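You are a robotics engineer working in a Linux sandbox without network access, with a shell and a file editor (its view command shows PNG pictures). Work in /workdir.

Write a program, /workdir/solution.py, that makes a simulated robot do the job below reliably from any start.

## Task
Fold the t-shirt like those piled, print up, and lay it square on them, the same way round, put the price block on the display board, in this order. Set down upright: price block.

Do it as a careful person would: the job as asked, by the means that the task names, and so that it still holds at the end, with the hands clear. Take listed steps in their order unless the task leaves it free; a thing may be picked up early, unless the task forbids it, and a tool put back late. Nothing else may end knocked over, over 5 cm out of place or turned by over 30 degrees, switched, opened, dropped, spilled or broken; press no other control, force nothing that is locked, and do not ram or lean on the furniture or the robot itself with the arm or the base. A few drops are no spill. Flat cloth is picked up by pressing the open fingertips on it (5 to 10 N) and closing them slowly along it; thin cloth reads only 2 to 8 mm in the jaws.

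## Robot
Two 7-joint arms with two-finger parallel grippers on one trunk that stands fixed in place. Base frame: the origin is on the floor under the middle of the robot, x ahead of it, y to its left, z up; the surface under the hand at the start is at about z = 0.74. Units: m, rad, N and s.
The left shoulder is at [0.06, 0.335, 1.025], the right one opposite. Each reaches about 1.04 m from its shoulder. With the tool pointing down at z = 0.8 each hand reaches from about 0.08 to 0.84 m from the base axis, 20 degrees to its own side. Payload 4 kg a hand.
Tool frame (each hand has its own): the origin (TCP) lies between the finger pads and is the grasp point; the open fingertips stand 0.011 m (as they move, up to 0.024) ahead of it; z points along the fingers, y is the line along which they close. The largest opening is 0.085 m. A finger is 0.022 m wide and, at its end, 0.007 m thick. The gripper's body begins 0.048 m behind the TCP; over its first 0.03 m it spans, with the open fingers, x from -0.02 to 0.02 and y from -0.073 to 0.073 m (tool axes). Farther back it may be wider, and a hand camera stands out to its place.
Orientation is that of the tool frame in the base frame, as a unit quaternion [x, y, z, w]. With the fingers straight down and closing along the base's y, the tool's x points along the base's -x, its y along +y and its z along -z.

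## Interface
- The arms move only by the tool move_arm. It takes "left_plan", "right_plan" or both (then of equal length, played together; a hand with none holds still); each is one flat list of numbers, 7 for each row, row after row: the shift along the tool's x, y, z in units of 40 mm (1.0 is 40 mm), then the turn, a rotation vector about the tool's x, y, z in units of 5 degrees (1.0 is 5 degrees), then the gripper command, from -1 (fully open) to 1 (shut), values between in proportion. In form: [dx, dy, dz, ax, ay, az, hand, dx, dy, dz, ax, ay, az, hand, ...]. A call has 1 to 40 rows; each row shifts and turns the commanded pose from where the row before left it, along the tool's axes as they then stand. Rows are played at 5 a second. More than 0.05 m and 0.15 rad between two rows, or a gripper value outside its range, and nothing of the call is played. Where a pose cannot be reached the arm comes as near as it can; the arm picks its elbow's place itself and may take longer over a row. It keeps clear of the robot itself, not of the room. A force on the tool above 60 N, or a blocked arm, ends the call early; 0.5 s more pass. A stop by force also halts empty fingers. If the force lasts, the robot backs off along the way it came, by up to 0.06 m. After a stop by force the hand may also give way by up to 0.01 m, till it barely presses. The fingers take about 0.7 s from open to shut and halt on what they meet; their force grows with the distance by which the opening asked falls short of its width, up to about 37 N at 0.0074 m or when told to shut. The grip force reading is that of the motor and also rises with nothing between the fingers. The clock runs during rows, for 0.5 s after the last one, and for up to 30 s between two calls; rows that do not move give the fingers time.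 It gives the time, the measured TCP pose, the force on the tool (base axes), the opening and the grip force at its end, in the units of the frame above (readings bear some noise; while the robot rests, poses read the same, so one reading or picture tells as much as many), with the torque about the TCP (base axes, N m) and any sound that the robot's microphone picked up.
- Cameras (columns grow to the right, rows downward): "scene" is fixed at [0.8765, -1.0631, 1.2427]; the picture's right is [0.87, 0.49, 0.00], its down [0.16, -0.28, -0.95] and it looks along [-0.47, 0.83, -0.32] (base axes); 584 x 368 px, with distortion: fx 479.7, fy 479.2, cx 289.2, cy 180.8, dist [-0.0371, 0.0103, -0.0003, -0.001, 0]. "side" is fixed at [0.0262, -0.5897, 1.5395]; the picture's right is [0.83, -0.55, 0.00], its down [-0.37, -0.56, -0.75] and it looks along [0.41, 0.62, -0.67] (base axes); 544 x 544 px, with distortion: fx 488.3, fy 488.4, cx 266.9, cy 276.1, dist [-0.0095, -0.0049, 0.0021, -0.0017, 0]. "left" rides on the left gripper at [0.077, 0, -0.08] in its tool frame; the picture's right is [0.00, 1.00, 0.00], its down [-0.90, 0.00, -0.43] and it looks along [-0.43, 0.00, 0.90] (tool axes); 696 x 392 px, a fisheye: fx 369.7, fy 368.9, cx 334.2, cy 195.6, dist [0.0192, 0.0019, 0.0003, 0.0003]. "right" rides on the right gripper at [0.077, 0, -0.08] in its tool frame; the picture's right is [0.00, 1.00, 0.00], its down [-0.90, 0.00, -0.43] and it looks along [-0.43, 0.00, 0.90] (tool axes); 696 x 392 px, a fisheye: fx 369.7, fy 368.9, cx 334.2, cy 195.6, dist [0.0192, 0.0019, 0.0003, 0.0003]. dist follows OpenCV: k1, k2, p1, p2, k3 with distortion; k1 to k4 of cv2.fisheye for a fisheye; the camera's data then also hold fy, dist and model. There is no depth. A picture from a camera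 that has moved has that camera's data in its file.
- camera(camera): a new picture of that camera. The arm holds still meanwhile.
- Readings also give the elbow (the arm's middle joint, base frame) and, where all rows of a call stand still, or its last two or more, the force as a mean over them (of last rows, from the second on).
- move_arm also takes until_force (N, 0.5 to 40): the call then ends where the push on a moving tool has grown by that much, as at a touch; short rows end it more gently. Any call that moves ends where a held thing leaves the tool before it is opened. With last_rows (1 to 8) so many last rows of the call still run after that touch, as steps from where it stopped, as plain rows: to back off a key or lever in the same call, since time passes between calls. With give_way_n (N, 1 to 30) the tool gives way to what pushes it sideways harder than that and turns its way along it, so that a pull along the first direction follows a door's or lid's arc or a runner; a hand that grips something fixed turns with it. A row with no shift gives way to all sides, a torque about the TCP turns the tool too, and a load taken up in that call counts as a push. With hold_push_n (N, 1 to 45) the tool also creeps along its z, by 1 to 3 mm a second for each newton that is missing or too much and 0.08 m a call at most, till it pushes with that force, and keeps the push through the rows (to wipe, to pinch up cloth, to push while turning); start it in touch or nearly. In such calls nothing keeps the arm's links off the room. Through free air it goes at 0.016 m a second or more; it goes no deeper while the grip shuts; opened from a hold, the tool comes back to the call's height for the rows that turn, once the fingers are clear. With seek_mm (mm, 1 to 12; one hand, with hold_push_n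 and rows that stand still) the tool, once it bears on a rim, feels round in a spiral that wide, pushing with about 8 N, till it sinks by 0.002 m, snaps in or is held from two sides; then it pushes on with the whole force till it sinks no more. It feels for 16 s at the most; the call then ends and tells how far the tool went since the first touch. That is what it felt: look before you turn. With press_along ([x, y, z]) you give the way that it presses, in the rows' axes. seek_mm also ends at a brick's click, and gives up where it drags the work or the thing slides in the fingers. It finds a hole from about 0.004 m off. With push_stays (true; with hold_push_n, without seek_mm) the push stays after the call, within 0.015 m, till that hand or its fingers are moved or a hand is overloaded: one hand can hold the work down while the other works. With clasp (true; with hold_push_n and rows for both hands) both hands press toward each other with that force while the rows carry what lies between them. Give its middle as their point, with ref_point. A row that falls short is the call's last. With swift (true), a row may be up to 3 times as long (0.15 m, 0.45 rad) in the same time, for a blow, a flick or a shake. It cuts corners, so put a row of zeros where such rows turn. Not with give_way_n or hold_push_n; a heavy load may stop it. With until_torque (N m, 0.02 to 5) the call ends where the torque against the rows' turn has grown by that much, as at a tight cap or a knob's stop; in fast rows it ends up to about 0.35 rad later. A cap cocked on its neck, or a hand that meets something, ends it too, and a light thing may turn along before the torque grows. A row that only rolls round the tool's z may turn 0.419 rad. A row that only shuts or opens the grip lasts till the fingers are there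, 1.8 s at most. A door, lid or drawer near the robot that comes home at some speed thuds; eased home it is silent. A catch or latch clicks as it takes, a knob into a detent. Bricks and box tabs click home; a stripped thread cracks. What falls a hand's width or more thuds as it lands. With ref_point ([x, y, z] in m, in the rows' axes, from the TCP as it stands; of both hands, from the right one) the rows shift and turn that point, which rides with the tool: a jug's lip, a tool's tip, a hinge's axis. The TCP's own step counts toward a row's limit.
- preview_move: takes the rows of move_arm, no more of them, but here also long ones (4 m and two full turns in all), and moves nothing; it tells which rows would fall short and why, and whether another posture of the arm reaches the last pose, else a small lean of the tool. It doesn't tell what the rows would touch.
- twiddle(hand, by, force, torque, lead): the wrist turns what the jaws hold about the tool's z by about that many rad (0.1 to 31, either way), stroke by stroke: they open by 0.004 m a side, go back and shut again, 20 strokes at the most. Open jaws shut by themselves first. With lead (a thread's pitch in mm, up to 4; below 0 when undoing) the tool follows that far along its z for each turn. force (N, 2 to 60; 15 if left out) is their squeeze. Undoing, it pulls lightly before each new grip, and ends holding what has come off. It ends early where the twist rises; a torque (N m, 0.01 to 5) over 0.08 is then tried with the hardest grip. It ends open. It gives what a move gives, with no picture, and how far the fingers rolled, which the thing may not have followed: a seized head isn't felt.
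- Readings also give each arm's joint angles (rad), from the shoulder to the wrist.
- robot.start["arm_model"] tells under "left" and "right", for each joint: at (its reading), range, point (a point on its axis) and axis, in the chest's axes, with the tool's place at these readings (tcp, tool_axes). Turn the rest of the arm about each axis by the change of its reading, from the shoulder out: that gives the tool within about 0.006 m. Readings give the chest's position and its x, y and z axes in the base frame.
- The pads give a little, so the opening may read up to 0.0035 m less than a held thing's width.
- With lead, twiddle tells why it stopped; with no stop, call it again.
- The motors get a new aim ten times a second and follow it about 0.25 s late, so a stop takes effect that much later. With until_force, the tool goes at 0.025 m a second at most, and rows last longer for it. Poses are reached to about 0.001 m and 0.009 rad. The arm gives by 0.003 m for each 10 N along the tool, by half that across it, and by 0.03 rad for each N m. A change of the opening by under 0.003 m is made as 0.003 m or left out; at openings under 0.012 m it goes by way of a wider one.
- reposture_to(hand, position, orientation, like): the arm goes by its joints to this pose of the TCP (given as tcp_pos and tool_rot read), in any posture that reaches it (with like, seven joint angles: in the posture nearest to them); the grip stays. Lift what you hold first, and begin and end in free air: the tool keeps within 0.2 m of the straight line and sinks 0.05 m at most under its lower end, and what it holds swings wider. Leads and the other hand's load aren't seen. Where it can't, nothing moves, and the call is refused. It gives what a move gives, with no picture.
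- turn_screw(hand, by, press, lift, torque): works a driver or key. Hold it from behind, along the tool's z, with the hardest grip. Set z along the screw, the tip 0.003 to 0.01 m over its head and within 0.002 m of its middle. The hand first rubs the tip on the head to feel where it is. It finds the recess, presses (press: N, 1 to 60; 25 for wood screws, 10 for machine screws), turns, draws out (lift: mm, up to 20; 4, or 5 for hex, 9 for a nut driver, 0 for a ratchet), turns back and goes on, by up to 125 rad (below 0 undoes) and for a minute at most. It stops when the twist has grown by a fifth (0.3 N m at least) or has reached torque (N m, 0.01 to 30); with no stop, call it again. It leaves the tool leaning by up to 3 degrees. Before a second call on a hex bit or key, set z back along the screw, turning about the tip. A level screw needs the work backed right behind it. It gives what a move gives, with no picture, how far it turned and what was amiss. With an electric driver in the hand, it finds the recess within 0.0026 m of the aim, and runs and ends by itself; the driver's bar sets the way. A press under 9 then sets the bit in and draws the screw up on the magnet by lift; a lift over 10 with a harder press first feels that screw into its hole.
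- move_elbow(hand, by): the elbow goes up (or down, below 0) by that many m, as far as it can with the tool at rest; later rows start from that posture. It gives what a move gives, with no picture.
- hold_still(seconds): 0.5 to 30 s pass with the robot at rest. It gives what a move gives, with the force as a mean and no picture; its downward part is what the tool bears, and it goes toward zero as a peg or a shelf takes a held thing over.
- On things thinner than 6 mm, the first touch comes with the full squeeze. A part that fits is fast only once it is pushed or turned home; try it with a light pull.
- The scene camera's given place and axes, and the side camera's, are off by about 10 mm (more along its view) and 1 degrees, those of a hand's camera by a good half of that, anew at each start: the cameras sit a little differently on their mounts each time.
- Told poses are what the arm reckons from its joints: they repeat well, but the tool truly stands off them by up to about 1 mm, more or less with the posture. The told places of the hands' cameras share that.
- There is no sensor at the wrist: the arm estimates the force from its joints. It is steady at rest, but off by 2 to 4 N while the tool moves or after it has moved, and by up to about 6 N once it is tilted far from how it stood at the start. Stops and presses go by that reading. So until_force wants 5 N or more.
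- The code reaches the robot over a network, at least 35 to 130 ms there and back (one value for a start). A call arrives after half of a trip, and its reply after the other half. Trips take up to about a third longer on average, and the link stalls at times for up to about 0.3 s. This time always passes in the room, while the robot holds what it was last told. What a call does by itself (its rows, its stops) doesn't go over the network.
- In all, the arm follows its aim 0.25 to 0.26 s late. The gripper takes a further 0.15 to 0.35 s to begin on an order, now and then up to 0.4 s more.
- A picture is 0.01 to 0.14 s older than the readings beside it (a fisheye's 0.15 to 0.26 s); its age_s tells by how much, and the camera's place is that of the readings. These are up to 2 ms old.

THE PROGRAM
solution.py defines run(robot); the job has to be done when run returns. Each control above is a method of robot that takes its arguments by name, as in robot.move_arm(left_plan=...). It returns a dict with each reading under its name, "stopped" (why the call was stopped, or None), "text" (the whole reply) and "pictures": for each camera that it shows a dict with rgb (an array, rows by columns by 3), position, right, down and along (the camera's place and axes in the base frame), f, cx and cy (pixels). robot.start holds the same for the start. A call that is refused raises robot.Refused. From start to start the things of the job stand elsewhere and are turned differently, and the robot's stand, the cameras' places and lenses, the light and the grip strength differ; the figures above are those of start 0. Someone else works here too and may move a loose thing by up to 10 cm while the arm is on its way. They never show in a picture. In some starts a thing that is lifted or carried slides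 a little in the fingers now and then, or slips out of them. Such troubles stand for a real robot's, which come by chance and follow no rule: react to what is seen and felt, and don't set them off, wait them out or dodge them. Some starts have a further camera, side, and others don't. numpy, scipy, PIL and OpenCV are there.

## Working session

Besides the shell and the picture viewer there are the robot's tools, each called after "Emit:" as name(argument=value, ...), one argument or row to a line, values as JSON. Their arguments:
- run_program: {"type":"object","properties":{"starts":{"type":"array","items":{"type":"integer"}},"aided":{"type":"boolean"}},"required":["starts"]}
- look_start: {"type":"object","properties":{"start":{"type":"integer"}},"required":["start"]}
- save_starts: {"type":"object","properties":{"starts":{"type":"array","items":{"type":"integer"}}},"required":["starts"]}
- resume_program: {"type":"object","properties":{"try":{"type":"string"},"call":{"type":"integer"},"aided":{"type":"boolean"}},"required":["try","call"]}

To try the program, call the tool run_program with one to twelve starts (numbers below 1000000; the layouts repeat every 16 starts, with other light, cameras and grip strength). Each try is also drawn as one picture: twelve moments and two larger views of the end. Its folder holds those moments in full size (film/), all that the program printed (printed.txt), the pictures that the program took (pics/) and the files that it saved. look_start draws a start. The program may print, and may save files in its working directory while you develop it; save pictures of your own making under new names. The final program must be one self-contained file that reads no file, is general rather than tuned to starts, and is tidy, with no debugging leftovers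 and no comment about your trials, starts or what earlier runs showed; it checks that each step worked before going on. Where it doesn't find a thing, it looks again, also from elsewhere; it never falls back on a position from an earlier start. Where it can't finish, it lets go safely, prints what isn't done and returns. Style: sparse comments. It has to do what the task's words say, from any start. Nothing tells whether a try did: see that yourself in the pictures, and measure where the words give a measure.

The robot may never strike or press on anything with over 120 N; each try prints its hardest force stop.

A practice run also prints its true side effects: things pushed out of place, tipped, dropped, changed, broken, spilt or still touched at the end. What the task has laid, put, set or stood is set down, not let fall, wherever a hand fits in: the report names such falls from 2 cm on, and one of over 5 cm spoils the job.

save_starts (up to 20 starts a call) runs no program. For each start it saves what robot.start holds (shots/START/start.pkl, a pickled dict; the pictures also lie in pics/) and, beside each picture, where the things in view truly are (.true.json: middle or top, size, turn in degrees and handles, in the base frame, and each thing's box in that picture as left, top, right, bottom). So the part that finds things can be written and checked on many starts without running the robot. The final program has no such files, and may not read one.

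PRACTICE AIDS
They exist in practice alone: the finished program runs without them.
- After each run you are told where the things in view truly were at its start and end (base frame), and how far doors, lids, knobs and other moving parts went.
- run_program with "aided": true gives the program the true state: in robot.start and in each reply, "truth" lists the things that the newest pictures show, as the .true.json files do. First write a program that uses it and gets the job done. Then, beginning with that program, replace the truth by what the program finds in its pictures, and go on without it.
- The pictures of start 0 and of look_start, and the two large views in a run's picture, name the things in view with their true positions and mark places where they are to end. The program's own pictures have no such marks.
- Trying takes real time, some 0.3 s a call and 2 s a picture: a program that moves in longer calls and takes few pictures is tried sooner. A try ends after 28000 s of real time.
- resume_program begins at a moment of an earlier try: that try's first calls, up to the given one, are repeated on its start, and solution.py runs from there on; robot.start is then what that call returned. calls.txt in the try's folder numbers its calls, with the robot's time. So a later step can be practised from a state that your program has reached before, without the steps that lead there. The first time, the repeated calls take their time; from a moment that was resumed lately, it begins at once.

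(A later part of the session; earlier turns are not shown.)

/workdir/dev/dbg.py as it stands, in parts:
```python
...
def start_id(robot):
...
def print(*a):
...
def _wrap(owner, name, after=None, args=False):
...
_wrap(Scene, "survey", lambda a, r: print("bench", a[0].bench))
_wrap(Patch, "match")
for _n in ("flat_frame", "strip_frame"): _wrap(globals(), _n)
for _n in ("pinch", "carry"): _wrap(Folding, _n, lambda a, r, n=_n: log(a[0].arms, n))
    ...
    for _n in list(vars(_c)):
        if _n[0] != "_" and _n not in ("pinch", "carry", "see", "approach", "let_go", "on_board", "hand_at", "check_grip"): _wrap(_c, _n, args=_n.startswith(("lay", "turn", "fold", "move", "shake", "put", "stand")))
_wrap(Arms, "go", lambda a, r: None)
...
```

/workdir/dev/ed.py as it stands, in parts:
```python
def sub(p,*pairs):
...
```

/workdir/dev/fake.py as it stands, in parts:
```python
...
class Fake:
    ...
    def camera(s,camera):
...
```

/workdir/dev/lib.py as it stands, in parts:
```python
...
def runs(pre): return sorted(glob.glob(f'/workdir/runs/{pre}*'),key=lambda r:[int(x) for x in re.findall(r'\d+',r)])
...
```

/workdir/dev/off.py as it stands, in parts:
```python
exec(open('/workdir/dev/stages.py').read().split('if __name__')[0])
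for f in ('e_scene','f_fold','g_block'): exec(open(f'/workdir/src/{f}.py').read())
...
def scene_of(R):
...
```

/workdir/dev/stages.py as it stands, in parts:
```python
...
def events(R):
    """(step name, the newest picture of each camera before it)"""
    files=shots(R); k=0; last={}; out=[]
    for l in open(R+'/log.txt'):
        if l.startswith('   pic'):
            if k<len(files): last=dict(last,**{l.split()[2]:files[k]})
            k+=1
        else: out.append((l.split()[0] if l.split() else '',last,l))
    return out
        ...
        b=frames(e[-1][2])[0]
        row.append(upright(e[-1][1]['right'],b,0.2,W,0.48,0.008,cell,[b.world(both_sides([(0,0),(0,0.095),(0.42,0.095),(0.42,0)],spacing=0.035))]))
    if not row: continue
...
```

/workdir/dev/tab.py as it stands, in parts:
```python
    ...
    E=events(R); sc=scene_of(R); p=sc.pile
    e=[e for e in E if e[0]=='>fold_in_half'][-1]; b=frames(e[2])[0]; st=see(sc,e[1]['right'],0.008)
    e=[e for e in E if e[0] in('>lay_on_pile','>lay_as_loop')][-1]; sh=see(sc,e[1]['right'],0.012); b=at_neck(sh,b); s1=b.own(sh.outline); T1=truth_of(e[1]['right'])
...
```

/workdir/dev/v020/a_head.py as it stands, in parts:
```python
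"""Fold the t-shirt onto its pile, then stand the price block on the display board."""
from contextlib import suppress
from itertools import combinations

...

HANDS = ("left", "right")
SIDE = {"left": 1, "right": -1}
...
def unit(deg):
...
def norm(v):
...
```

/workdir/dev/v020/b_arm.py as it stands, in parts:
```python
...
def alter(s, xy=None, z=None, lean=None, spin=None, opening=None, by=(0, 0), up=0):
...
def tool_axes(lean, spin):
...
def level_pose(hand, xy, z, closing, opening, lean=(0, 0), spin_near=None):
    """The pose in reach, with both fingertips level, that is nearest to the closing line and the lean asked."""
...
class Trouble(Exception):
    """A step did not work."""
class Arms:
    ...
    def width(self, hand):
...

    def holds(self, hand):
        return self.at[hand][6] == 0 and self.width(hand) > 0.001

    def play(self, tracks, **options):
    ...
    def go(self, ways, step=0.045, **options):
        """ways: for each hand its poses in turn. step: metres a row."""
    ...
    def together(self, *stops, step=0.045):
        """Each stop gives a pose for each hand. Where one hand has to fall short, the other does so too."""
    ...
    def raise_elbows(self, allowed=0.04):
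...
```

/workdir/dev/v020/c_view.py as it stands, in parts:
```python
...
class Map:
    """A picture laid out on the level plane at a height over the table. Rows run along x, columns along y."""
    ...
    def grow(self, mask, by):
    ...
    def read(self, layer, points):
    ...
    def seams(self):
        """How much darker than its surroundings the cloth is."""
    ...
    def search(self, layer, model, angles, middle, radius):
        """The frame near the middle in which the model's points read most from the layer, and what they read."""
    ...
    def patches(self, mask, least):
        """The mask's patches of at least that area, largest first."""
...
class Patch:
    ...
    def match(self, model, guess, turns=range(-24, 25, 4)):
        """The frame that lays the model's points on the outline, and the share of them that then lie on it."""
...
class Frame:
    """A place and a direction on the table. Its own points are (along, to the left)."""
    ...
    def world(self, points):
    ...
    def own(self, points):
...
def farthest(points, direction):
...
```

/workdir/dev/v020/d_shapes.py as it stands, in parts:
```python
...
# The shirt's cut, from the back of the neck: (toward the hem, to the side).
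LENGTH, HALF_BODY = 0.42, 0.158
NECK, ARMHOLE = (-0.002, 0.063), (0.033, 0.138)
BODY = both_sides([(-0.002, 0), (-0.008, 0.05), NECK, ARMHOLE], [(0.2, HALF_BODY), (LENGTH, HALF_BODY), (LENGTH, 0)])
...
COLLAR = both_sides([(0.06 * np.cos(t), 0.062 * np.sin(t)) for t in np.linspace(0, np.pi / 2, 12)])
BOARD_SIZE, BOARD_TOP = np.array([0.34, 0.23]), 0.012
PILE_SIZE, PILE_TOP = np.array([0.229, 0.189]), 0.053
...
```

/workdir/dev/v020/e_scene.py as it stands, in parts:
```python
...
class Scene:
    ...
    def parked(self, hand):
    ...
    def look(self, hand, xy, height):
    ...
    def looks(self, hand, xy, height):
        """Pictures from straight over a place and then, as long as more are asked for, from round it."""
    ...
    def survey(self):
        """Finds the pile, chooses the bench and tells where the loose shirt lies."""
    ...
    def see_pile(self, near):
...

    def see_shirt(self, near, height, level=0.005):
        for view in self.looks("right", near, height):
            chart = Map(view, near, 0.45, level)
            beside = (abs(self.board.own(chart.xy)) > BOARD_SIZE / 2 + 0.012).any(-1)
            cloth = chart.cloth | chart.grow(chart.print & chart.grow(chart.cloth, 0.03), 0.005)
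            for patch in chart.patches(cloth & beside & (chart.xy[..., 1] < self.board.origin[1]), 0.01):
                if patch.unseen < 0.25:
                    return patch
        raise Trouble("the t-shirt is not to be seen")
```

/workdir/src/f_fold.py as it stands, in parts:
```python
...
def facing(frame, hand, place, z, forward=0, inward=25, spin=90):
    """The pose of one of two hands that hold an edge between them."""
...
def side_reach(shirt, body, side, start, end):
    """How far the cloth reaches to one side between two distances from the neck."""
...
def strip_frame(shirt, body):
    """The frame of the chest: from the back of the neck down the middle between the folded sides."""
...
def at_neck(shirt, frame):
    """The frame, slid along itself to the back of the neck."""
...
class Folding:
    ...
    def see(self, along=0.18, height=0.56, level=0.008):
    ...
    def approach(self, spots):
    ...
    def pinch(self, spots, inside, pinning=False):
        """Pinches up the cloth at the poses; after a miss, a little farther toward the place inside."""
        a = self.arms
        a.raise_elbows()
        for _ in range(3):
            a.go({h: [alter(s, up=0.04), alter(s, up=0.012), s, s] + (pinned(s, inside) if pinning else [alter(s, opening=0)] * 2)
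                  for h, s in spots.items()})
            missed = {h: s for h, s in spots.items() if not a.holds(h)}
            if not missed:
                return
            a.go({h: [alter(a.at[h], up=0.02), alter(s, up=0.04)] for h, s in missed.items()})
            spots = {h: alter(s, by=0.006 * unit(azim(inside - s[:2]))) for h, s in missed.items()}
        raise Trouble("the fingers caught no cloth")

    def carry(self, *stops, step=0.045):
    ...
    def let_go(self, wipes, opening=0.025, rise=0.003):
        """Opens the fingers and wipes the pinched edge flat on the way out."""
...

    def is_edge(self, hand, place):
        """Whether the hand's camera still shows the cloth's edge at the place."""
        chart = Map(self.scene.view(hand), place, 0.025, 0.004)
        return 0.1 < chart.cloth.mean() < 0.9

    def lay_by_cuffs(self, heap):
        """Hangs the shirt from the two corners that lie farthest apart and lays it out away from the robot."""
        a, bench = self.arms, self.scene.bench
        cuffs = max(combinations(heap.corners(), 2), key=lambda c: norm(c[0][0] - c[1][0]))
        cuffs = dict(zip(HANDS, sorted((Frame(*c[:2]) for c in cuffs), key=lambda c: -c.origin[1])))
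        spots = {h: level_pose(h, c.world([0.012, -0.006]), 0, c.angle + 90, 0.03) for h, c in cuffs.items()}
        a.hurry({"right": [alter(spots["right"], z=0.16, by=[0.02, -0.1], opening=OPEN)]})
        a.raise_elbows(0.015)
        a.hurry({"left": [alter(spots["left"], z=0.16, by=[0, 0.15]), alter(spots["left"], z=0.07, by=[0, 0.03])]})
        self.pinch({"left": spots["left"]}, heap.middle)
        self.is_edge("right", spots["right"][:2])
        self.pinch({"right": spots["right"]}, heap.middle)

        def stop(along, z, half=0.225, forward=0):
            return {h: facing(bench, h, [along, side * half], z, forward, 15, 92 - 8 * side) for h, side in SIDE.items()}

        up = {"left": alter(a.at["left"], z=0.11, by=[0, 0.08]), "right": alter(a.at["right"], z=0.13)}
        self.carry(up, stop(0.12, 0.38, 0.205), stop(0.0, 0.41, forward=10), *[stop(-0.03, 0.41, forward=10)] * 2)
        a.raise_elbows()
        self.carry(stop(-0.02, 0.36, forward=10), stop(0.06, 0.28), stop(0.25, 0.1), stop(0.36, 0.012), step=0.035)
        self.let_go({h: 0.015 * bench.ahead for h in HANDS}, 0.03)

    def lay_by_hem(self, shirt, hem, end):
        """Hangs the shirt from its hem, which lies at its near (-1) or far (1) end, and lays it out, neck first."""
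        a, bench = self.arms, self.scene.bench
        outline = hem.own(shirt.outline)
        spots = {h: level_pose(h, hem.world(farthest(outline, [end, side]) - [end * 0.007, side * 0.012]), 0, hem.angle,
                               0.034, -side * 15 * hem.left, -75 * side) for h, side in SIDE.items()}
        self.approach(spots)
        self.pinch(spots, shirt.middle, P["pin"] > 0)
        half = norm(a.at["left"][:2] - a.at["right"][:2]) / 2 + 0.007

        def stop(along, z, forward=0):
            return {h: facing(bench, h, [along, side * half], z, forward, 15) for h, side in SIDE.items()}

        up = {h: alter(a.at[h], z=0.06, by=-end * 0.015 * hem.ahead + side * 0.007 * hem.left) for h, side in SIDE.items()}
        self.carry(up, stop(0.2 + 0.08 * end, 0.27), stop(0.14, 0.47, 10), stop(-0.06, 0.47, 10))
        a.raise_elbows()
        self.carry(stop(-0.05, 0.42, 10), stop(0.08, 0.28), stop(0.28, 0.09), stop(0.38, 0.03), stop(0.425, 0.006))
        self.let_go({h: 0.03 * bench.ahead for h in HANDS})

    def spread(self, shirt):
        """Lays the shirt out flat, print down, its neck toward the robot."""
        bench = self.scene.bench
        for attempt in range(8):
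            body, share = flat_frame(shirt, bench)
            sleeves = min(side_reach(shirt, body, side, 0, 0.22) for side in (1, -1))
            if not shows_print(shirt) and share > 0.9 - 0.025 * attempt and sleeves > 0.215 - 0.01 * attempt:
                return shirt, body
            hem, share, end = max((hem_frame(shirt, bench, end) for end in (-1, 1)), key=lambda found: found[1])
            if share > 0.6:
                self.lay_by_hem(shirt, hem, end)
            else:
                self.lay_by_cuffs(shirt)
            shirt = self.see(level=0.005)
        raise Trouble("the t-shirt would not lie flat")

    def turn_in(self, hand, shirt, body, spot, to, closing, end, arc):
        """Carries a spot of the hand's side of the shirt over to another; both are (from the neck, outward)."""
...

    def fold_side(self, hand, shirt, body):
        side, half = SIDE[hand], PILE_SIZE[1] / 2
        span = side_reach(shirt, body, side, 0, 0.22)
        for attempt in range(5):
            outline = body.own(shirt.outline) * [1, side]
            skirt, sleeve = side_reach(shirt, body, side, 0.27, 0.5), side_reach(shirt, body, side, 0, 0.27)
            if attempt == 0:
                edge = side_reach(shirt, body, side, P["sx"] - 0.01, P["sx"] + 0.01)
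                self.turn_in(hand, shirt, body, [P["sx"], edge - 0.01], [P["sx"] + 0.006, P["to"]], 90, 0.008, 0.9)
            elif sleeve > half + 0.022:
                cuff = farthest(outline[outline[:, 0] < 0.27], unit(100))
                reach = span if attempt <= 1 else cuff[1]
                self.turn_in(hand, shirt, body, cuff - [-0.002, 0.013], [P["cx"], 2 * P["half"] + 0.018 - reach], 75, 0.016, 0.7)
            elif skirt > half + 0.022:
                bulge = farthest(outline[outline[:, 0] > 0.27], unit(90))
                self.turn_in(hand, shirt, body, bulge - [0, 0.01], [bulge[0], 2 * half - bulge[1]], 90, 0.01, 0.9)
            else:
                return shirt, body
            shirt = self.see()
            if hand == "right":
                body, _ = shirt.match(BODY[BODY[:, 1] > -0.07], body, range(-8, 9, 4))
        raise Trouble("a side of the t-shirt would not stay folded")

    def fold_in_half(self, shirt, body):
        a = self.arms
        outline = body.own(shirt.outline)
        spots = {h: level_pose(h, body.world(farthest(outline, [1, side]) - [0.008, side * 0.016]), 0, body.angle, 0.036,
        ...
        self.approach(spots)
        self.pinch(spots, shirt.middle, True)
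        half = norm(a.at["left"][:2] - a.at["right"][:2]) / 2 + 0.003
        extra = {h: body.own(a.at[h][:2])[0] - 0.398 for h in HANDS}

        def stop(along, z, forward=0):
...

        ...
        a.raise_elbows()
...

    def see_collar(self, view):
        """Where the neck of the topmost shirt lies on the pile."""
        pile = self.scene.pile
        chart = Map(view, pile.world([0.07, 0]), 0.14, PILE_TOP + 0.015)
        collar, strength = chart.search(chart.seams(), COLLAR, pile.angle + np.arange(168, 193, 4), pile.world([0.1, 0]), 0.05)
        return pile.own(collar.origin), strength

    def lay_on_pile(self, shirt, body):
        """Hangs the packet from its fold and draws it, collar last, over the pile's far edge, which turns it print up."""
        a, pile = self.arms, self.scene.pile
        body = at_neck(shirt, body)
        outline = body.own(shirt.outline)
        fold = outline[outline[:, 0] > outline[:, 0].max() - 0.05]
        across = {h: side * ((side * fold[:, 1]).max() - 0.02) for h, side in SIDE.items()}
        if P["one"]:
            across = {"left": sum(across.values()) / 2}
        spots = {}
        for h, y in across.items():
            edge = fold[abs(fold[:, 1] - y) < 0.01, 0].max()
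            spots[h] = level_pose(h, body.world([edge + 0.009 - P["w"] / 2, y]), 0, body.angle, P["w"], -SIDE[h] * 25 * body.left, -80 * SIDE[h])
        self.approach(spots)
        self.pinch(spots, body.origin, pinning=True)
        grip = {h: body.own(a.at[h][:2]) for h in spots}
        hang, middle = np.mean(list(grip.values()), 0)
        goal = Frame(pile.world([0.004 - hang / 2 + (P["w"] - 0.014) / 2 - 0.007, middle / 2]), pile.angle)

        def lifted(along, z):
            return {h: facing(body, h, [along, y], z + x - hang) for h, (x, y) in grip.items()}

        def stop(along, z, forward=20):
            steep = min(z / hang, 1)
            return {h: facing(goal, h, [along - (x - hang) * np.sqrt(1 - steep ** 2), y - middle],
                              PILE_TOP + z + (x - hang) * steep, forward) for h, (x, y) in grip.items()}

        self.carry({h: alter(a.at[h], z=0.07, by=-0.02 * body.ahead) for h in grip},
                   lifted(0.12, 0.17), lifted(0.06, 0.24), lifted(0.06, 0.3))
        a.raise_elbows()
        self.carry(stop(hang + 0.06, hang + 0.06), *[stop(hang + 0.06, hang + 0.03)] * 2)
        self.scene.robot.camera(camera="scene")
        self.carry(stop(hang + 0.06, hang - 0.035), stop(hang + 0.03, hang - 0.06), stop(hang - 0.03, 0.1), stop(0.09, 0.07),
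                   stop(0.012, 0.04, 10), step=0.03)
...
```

```bash
cd /workdir && cat > /tmp/u.py <<'E'
exec(open('/workdir/dev/off.py').read())
from collections import defaultdict
D=defaultdict(list)
for r in ('017','018','019','020','021'):
  for R in runs(r):
    cur=None
    for e in events(R):
        if e[0].startswith('>'): cur=e[0]+(' cuff' if e[0]=='>turn_in' and ' 75 ' in e[2] else '')
        if e[0] in('pinch','carry'): D[cur,e[0]]+=[float(x) for x in re.findall(r'w=(\S+)',e[2])]
for k,v in D.items(): print(k,len(v),np.percentile(v,[0,2,10,50,90,100]).round(1))
for R in runs('017')+runs('020'):
    print(R[-11:],[e[2].strip()[11:].split('#')[0] for e in events(R) if e[0]=='see_collar'])
E
python3 /tmp/u.py; grep -h is_edge runs/0{17,18,19,20,21}*/log.txt | cut -d' ' -f2 | sort | uniq -c; cat dev/fake.py
```

```text
('>lay_by_cuffs', 'pinch') 174 [1.3 1.5 1.9 2.2 2.6 3.2]
('>lay_by_cuffs', 'carry') 228 [1.5 1.6 1.9 2.3 2.5 3.2]
('>lay_by_hem', 'pinch') 136 [1.6 1.9 2.2 2.7 3.4 5.6]
('>lay_by_hem', 'carry') 272 [1.6 1.9 2.  2.4 3.2 4.8]
('>turn_in', 'pinch') 108 [1.5 1.7 2.  2.7 3.8 5.2]
('>turn_in', 'carry') 108 [1.5 1.7 1.9 2.7 3.7 4.9]
('>turn_in cuff', 'pinch') 111 [1.9 2.  2.3 3.2 4.8 6. ]
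('>turn_in cuff', 'carry') 111 [1.9 1.9 2.2 3.  4.3 5.6]
('>fold_in_half', 'pinch') 104 [1.5 1.6 2.  3.4 4.8 9.6]
('>fold_in_half', 'carry') 208 [1.5 1.6 2.  3.  4.  5.2]
('>lay_on_pile', 'pinch') 66 [3.6 4.  4.8 6.  7.2 8.7]
('>lay_on_pile', 'carry') 294 [2.3 3.2 4.3 5.5 6.7 8.4]
('>lay_as_loop', 'pinch') 36 [ 2.1  2.1  3.2  6.   8.4 39.2]
('>lay_as_loop', 'carry') 102 [2.1 2.1 2.8 4.8 7.6 8.4]
017_start28 ['[0.118, -0.015] 0.014 ', '[0.115, -0.017] 0.026 ', '[0.117, 0.007] 0.015 ', '[0.117, 0.001] 0.023 ', '[0.108, 0.0] 0.041 ']
017_start35 ['[0.115, -0.001] 0.027 ', '[0.117, 0.006] 0.028 ', '[0.105, 0.004] 0.043 ']
017_start36 ['[0.113, 0.017] 0.027 ', '[0.116, 0.03] 0.015 ', '[0.111, -0.006] 0.023 ', '[0.121, -0.01] 0.016 ', '[0.097, 0.003] 0.039 ']
017_start37 ['[0.101, 0.0] 0.031 ', '[0.095, 0.009] 0.029 ', '[0.088, 0.009] 0.039 ']
017_start38 ['[0.104, 0.018] 0.027 ', '[0.119, -0.006] 0.028 ', '[0.1, 0.014] 0.028 ']
017_start39 ['[0.126, -0.009] 0.025 ', '[0.126, -0.004] 0.023 ', '[0.113, -0.004] 0.038 ']
017_start40 ['[0.107, -0.005] 0.027 ', '[0.106, -0.0] 0.023 ', '[0.095, 0.0] 0.039 ']
017_start41 ['[0.105, 0.011] 0.034 ', '[0.099, 0.022] 0.025 ', '[0.099, 0.002] 0.032 ', '[0.1, 0.007] 0.028 ', '[0.093, 0.008] 0.039 ']
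017_start42 ['[0.13, -0.008] 0.027 ', '[0.128, -0.004] 0.026 ', '[0.12, 0.002] 0.035 ']
017_start43 ['[0.126, -0.01] 0.027 ', '[0.122, -0.01] 0.029 ', '[0.127, -0.003] 0.023 ', '[0.125, -0.004] 0.023 ', '[0.115, 0.001] 0.031 ']
017_start45 ['[0.117, -0.026] 0.017 ', '[0.12, -0.02] 0.027 ', '[0.126, -0.002] 0.012 ', '[0.125, -0.0] 0.025 ', '[0.113, 0.009] 0.031 ']
017_start46 ['[0.136, -0.013] 0.015 ', '[0.13, -0.015] 0.033 ', '[0.137, -0.006] 0.019 ', '[0.136, -0.005] 0.037 ', '[0.113, 0.004] 0.045 ']
020_start44 ['[0.118, -0.03] 0.02 ', '[0.114, -0.03] 0.022 ', '[0.112, -0.029] 0.034 ']
020_start45 []
020_start46 ['[0.118, -0.047] 0.016 ', '[0.133, 0.008] 0.025 ']
020_start47 ['[0.143, 0.003] 0.019 ', '[0.146, 0.009] 0.015 ', '[0.131, -0.002] 0.039 ']
020_start48 ['[0.136, -0.014] 0.016 ', '[0.125, -0.041] 0.019 ', '[0.124, -0.006] 0.029 ']
020_start49 ['[0.092, 0.006] 0.026 ', '[0.053, -0.017] 0.027 ']
020_start50 ['[0.134, -0.022] 0.016 ', '[0.139, -0.024] 0.02 ', '[0.125, -0.023] 0.032 ']
020_start51 []
020_start52 []
020_start53 []
020_start54 ['[0.131, -0.01] 0.029 ', '[0.13, -0.003] 0.028 ', '[0.114, -0.003] 0.037 ']
020_start55 []
     58 True
# dry run: a kinematic stand-in that replays a synthetic flat shirt
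import sys,pickle,os,numpy as np,cv2,glob,json
from scipy.spatial.transform import Rotation as Rot
os.makedirs('/tmp/fake',exist_ok=True); os.chdir('/tmp/fake')
G={}; exec(open('/workdir/solution.py').read(),G)
class Fake:
    class Refused(Exception): pass
    def __init__(s,k):
        s.start=pickle.load(open(f'/workdir/shots/{k}/start.pkl','rb')); s.r=dict(s.start); s.r.update(text='',stopped=None); s.n=0; s.felt=0
        T={}
        for f in glob.glob(f'/workdir/shots/{k}/pics/*.true.json'):
            for t in json.load(open(f))['things']:
                if 'centre' in t: T[t['name']]=t
        s.T=T; s.start['truth']=list(T.values())
    def move_arm(s,swift=False,**kw):
        s.felt+='until_force' in kw
        for h in('left','right'):
            if h+'_plan' not in kw: continue
            p=np.array(s.r[h+'_tcp_pos']);R=Rot.from_quat(s.r[h+'_tool_rot']); rows=np.reshape(kw[h+'_plan'],(-1,7)); k=3 if swift else 1
            for r in rows:
                assert np.linalg.norm(r[:3])*0.04<=0.05*k and np.radians(np.linalg.norm(r[3:6])*5)<=0.15*k,r
                p=p+R.apply(r[:3]*0.04);R=R*Rot.from_rotvec(r[3:6]*5,degrees=True)
            s.r=dict(s.r); s.r[h+'_tcp_pos']=list(p);s.r[h+'_tool_rot']=list(R.as_quat());s.r[h+'_gripper_width']=0.056 if abs((1-r[6])*0.0425-0.044)<1e-5 else max(0.003,(1-r[6])*0.0425)
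        s.r['t']+=len(rows)*0.2+0.6
        return s.r
    def move_elbow(s,**k): return s.r
    reposture_to=move_elbow
    def camera(s,camera):
        if camera not in('left','right'): return {'pictures':{}}
        p=dict(s.start['pictures'][camera]);R=Rot.from_quat(s.r[camera+'_tool_rot']).as_matrix()
        p.update(position=s.r[camera+'_tcp_pos']+R@[0.077,0,-0.08],right=R@[0,1,0],down=R@[-0.9028,0,-0.4301],along=R@[-0.4301,0,0.9028])
        im=np.full((392,696,3),140,np.uint8); v=G['View'](p); B=s.T['display board']; F=G['Frame'](B['centre'][:2],B['yaw']+90)
        def poly(P,z,c):
            P=np.concatenate([np.linspace(a,b,20) for a,b in zip(P,np.roll(P,-1,0))]); cv2.fillPoly(im,[v.project(np.c_[P,np.full(len(P),z)]).astype(np.int32)],c)
        sq=np.array([[1,1],[1,-1],[-1,-1],[-1,1]])
        poly(F.world(sq*[0.17,0.115]),0.752,(190,150,115)); poly(F.world(sq*[0.105,0.087]+[0.03,0]),0.79,(170,135,55)); poly(F.world(sq*0.03),0.79,(80,110,200))
        n=F.world(sq*[0.17,0.115]).min(0); H=np.array([[0,0.06],[0.085,0.24],[0.165,0.2],[0.145,0.158],[0.42,0.158]])
        s.n+=camera=='right'
        if s.n<=2: poly(G['Frame'](s.T['yellow t-shirt']['centre'][:2],-10).world(sq*0.088),0.745,(170,135,55))
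        else:
            H=np.concatenate([H,H[::-1]*[1,-1]])
            if s.n==3: H=H*[-1,1]+[0.42,0]
            if s.n==4: H[:,1]=np.clip(H[:,1],-0.17,1)
            if s.n>=7: H[:,1]=np.clip(H[:,1],-0.095,1 if s.n<9 else 0.095)
            if s.n>=10: H[:,0]=np.clip(H[:,0],-1,0.215)
            poly(H+[max(n[0],0.38),n[1]-0.28],0.745,(170,135,55))
        K=s.T['price block'] if not s.felt else dict(centre=F.world([-0.133,0]),yaw=B['yaw']); poly(G['Frame'](K['centre'][:2],K['yaw']).world(sq*[0.028,0.015]),0.776,(190,40,40))
        p['rgb']=im; return {'pictures':{camera:p}}
for k in sys.argv[1:]:
    if os.path.exists('log.txt'): os.remove('log.txt')
    G['run'](Fake(int(k))); print(k,open('log.txt').read())
```

```bash
cd /workdir && cp -r src dev/v021 && cat dev/ed.py && cat > /tmp/e.py <<'E'
exec(open('/workdir/dev/ed.py').read())
F='/workdir/src/f_fold.py'; S='/workdir/src/e_scene.py'; B='/workdir/src/g_block.py'; A='/workdir/src/b_arm.py'; H='/workdir/src/a_head.py'
sub(H,("from contextlib import suppress","from contextlib import contextmanager, suppress"))
sub(A,('''    def holds(self, hand):
        return self.at[hand][6] == 0 and self.width(hand) > 0.001
''','''    def holds(self, hand, least=0.001):
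        return self.at[hand][6] == 0 and self.width(hand) > least
'''))
s=open(S).read(); s=s[:s.index("    def see_shirt")]+'''    def see_shirt(self, near, height, level=0.005):
        for attempt, view in enumerate(self.looks("left" if near[1] > 0.05 else "right", near, height)):
            chart = Map(view, near, 0.45, level)
            beside = (abs(self.board.own(chart.xy)) > BOARD_SIZE / 2 + 0.012).any(-1)
            cloth = chart.cloth | chart.grow(chart.print & chart.grow(chart.cloth, 0.03), 0.005)
            for patch in chart.patches(cloth & beside & (chart.xy[..., 1] < self.board.origin[1]), 0.01):
                if patch.unseen < 0.05 * (1 + attempt):
                    return patch
        raise Trouble("the t-shirt is not to be seen")


'''; open(S,'w').write(s)
sub(F,('if not a.holds(h)}','if not a.holds(h, 0.00145)}'),('shirt.middle, P["pin"] > 0)','shirt.middle, pinning=True)'),
 ('self.pinch(spots, shirt.middle, True)\n        half = norm(a.at["left"][:2] - a.at["right"][:2]) / 2 + 0.003','self.pinch(spots, shirt.middle, pinning=True)\n        half = norm(a.at["left"][:2] - a.at["right"][:2]) / 2 + 0.003'),
 ('''        self.is_edge("right", spots["right"][:2])
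''','''        if not self.is_edge("right", spots["right"][:2]):
            raise Trouble("the t-shirt has been moved")
'''),
 ('''    def is_edge(''','''    def put_down(self):
        """Lays whatever cloth the hands hold on the bench, and lets go."""
        a, bench = self.arms, self.scene.bench
        lifting = [h for h in HANDS if a.holds(h) and a.at[h][2] > 0.03]
        for h in set(HANDS) - set(lifting):
            s = alter(a.at[h], opening=0.035)
            a.go({h: [s, s, alter(s, z=max(s[2], 0.2)), self.scene.parked(h)]})
        if lifting:
            half = norm(a.at[lifting[0]][:2] - a.at[lifting[-1]][:2]) / 2
            a.together(*({h: facing(bench, h, [along, SIDE[h] * half], z) for h in lifting}
                         for along, z in ((0.1, 0.35), (0.02, 0.35), (0.25, 0.1), (0.34, 0.012))))
            self.let_go({h: 0.015 * bench.ahead for h in lifting}, 0.035)

    @contextmanager
    def trying(self):
        """For a step whose outcome is looked at next."""
        try:
            yield
        except Trouble:
            self.put_down()

    def is_edge('''),
 ('''            if share > 0.6:
                self.lay_by_hem(shirt, hem, end)
            else:
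                self.lay_by_cuffs(shirt)
''','''            with self.trying():
                if share > 0.6:
                    self.lay_by_hem(shirt, hem, end)
                else:
                    self.lay_by_cuffs(shirt)
'''))
s=open(F).read()
s=s[:s.index("    def fold_side")]+'''    def fold_side(self, hand, shirt, body):
        side, half = SIDE[hand], PILE_SIZE[1] / 2
        span = side_reach(shirt, body, side, 0, 0.22)
        for attempt in range(6):
            outline = body.own(shirt.outline) * [1, side]
            skirt, sleeve = side_reach(shirt, body, side, 0.27, 0.5), side_reach(shirt, body, side, 0, 0.27)
            edge = side_reach(shirt, body, side, 0.37, 0.39)
            allowed = half + 0.022 + 0.005 * max(attempt - 3, 0)
            if max(skirt, sleeve) < allowed:
                return shirt, body
            with self.trying():
                if edge > HALF_BODY - 0.02 or attempt == 0:
                    self.turn_in(hand, shirt, body, [0.38, edge - 0.01], [0.386, P["to"]], 90, 0.008, 0.9)
                elif sleeve >= allowed:
                    cuff = farthest(outline[outline[:, 0] < 0.27], unit(100))
                    reach = max(span, (span + HALF_SPAN) / 2) if attempt == 1 else cuff[1]
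                    self.turn_in(hand, shirt, body, cuff - [-0.002, 0.013], [0.083, 2 * P["half"] + 0.018 - reach], 75, 0.016, 0.7)
                else:
                    bulge = farthest(outline[outline[:, 0] > 0.27], unit(90))
                    self.turn_in(hand, shirt, body, bulge - [0, 0.01], [bulge[0], 2 * half - bulge[1]], 90, 0.01, 0.9)
            shirt = self.see()
            if hand == "right":
                body, _ = shirt.match(BODY[BODY[:, 1] > -0.07], body, range(-8, 9, 4))
        raise Trouble("a side of the t-shirt would not stay folded")

'''+s[s.index("    def fold_in_half"):s.index("    def see_collar")]+'''    def see_collar(self, view):
        """Where the neck of the topmost shirt lies on the pile, and how clearly its collar shows."""
        pile = self.scene.pile
        chart = Map(view, pile.world([0.07, 0]), 0.14, PILE_TOP + 0.022)
        collar, strength = chart.search(chart.seams(), COLLAR, pile.angle + np.arange(168, 193, 4), pile.world([0.1, 0]), 0.05)
        return pile.own(collar.origin), strength

    def take_by_fold(self, shirt, body):
        """Lifts the packet by the corners of its fold. Tells where each hand holds it."""
        a = self.arms
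        outline = body.own(shirt.outline)
        fold = outline[outline[:, 0] > outline[:, 0].max() - 0.05]
        spots = {}
        w, inset, z = P["c"]
        for h, side in SIDE.items():
            across = side * ((side * fold[:, 1]).max() - 0.02)
            edge = fold[abs(fold[:, 1] - across) < 0.01, 0].max()
            spots[h] = level_pose(h, body.world([edge - inset, across]), z, body.angle, w, -side * 25 * body.left, -80 * side)
        self.approach(spots)
        self.pinch(spots, shirt.middle)
        grip = {h: body.own(a.at[h][:2]) for h in HANDS}
        skew = (grip["left"][0] - grip["right"][0]) / 2
        self.carry({h: alter(a.at[h], z=0.07, by=-0.02 * body.ahead) for h in HANDS},
                   *({h: facing(body, h, [along, grip[h][1]], z + side * skew) for h, side in SIDE.items()}
                     for along, z in ((0.12, 0.17), (0.06, 0.24), (0.06, 0.3))))
        return grip

    def lay_on_pile(self, shirt, body):
        """Draws the hanging packet, collar last, over the pile's far edge, which turns it print up."""
        a, pile = self.arms, self.scene.pile
        grip = self.take_by_fold(shirt, body)
        hang, middle = (grip["left"] + grip["right"]) / 2
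        skew, half = (grip["left"] - grip["right"]) / 2
        goal = Frame(pile.world([0.004 - hang / 2 + (P["c"][1] - 0.015) / 2, middle / 2]), pile.angle)

        def stop(along, z, forward=20):
            steep = min(z / hang, 1)
            return {h: facing(goal, h, [along - side * skew * np.sqrt(1 - steep ** 2), side * half],
                              PILE_TOP + z + side * skew * steep, forward) for h, side in SIDE.items()}

        for attempt in range(4):
            a.raise_elbows()
            self.carry(stop(hang + 0.06, hang + 0.06), *[stop(hang + 0.06, hang + 0.03)] * 5)
            self.carry(stop(hang + 0.06, hang - 0.02), stop(hang + 0.02, hang - 0.045), stop(hang - 0.05, 0.125), stop(0.08, 0.09),
                       stop(0.012, 0.04, 10), step=0.03)
            necks, strengths = zip(*(self.see_collar(self.scene.view(h)) for h in HANDS))
            off = np.average(necks, 0, np.array(strengths) ** 3 + 1e-12)[1] - 0.002
            if abs(off) < 0.007 + 0.003 * attempt or attempt == 3:
                break
            self.carry(stop(0.07, 0.115), stop(hang - 0.047, hang - 0.02), stop(hang, hang + 0.05))
            skew -= np.clip(off, -0.025, 0.025) * half / hang
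        self.carry(stop(0, 0.012, 35), step=0.03)
        ways = {}
        for h in HANDS:
            s = alter(a.at[h], opening=0.04)
            front = s[2] + 0.047 * max(tool_axes(s[3:5], s[5])[:2, 2] @ pile.ahead, 0)
            ways[h] = [s, s, s] + [alter(s, by=-back * pile.ahead, up=max(PILE_TOP + z - front, 0))
                                   for back, z in ((0.008, 0.038), (0.05, 0.046), (0.06, 0.12))]
        a.go(ways, 0.02)
        a.go({h: [alter(a.at[h], z=0.22, by=[0.05, 0.04 * side], lean=(0, -20 * side))] for h, side in SIDE.items()})

    def run(self):
        scene = self.scene
        shirt, body = self.spread(scene.see_shirt(scene.survey(), 0.34, 0.004))
        for hand in ("right", "left"):
            shirt, body = self.fold_side(hand, shirt, body)
        body = strip_frame(shirt, body)
        self.fold_in_half(shirt, body)
        scene.see_pile(scene.pile.origin)
        shirt = self.see(0.13, 0.4, 0.012)
        self.lay_on_pile(shirt, at_neck(shirt, body))
        self.see_collar(scene.look("left", scene.pile.origin, 0.45))
        scene.robot.camera(camera="scene")


'''
open(F,'w').write(s)
sub('/workdir/src/d_shapes.py',("LENGTH, HALF_BODY = 0.42, 0.158","LENGTH, HALF_BODY, HALF_SPAN = 0.42, 0.158, 0.24"))
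sub('/workdir/dev/dbg.py',('_wrap(Patch, "match")','_wrap(Patch, "match")\n_wrap(Scene, "see_shirt", lambda a, r: print("shirt", r.unseen))'),('"let_go", "on_board"','"let_go", "trying", "on_board"'))
sub('/workdir/dev/stages.py',("last=dict(last,**{l.split()[2]:files[k]})","last=dict(last,**{l.split()[2]:files[k],'any':files[k]})"),("e[-1][1]['right']","e[-1][1]['any']"))
s=open('/workdir/dev/tab.py').read().replace("e[1]['right']","e[1]['any']"); open('/workdir/dev/tab.py','w').write(s)
E
python3 /tmp/e.py && cat > dev/var.py <<'E'

_run0 = run
def run(robot):
    global P
    k = start_id(robot)
    P = dict(c=((0.032, 0.007, 0), (0.045, 0.012, 0.005), (0.05, 0.018, -0.002), (0.034, 0.007, 0.005))[k % 4], hx=0.044, to=(0.02, 0.03, 0.025)[k % 3], half=0.09)
    print(P)
    _run0(robot)
E
dev/build.sh; python3 dev/fake.py 33 | tail -4
```

```text
def sub(p,*pairs):
    t=open(p).read()
    for a,b in pairs:
        assert t.count(a)==1,(p,a,t.count(a)); t=t.replace(a,b)
    open(p,'w').write(t)
def between(p,a,b,new):
    t=open(p).read(); assert t.count(a)==1,(a,t.count(a)); i=t.index(a); j=t.index(b,i+1) if b else len(t)
    open(p,'w').write(t[:i]+new+t[j:])
spot [0.51, 0.111] 1.6 True #111
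find [0.51, 0.111] 1.6 True #111
END real 4
```

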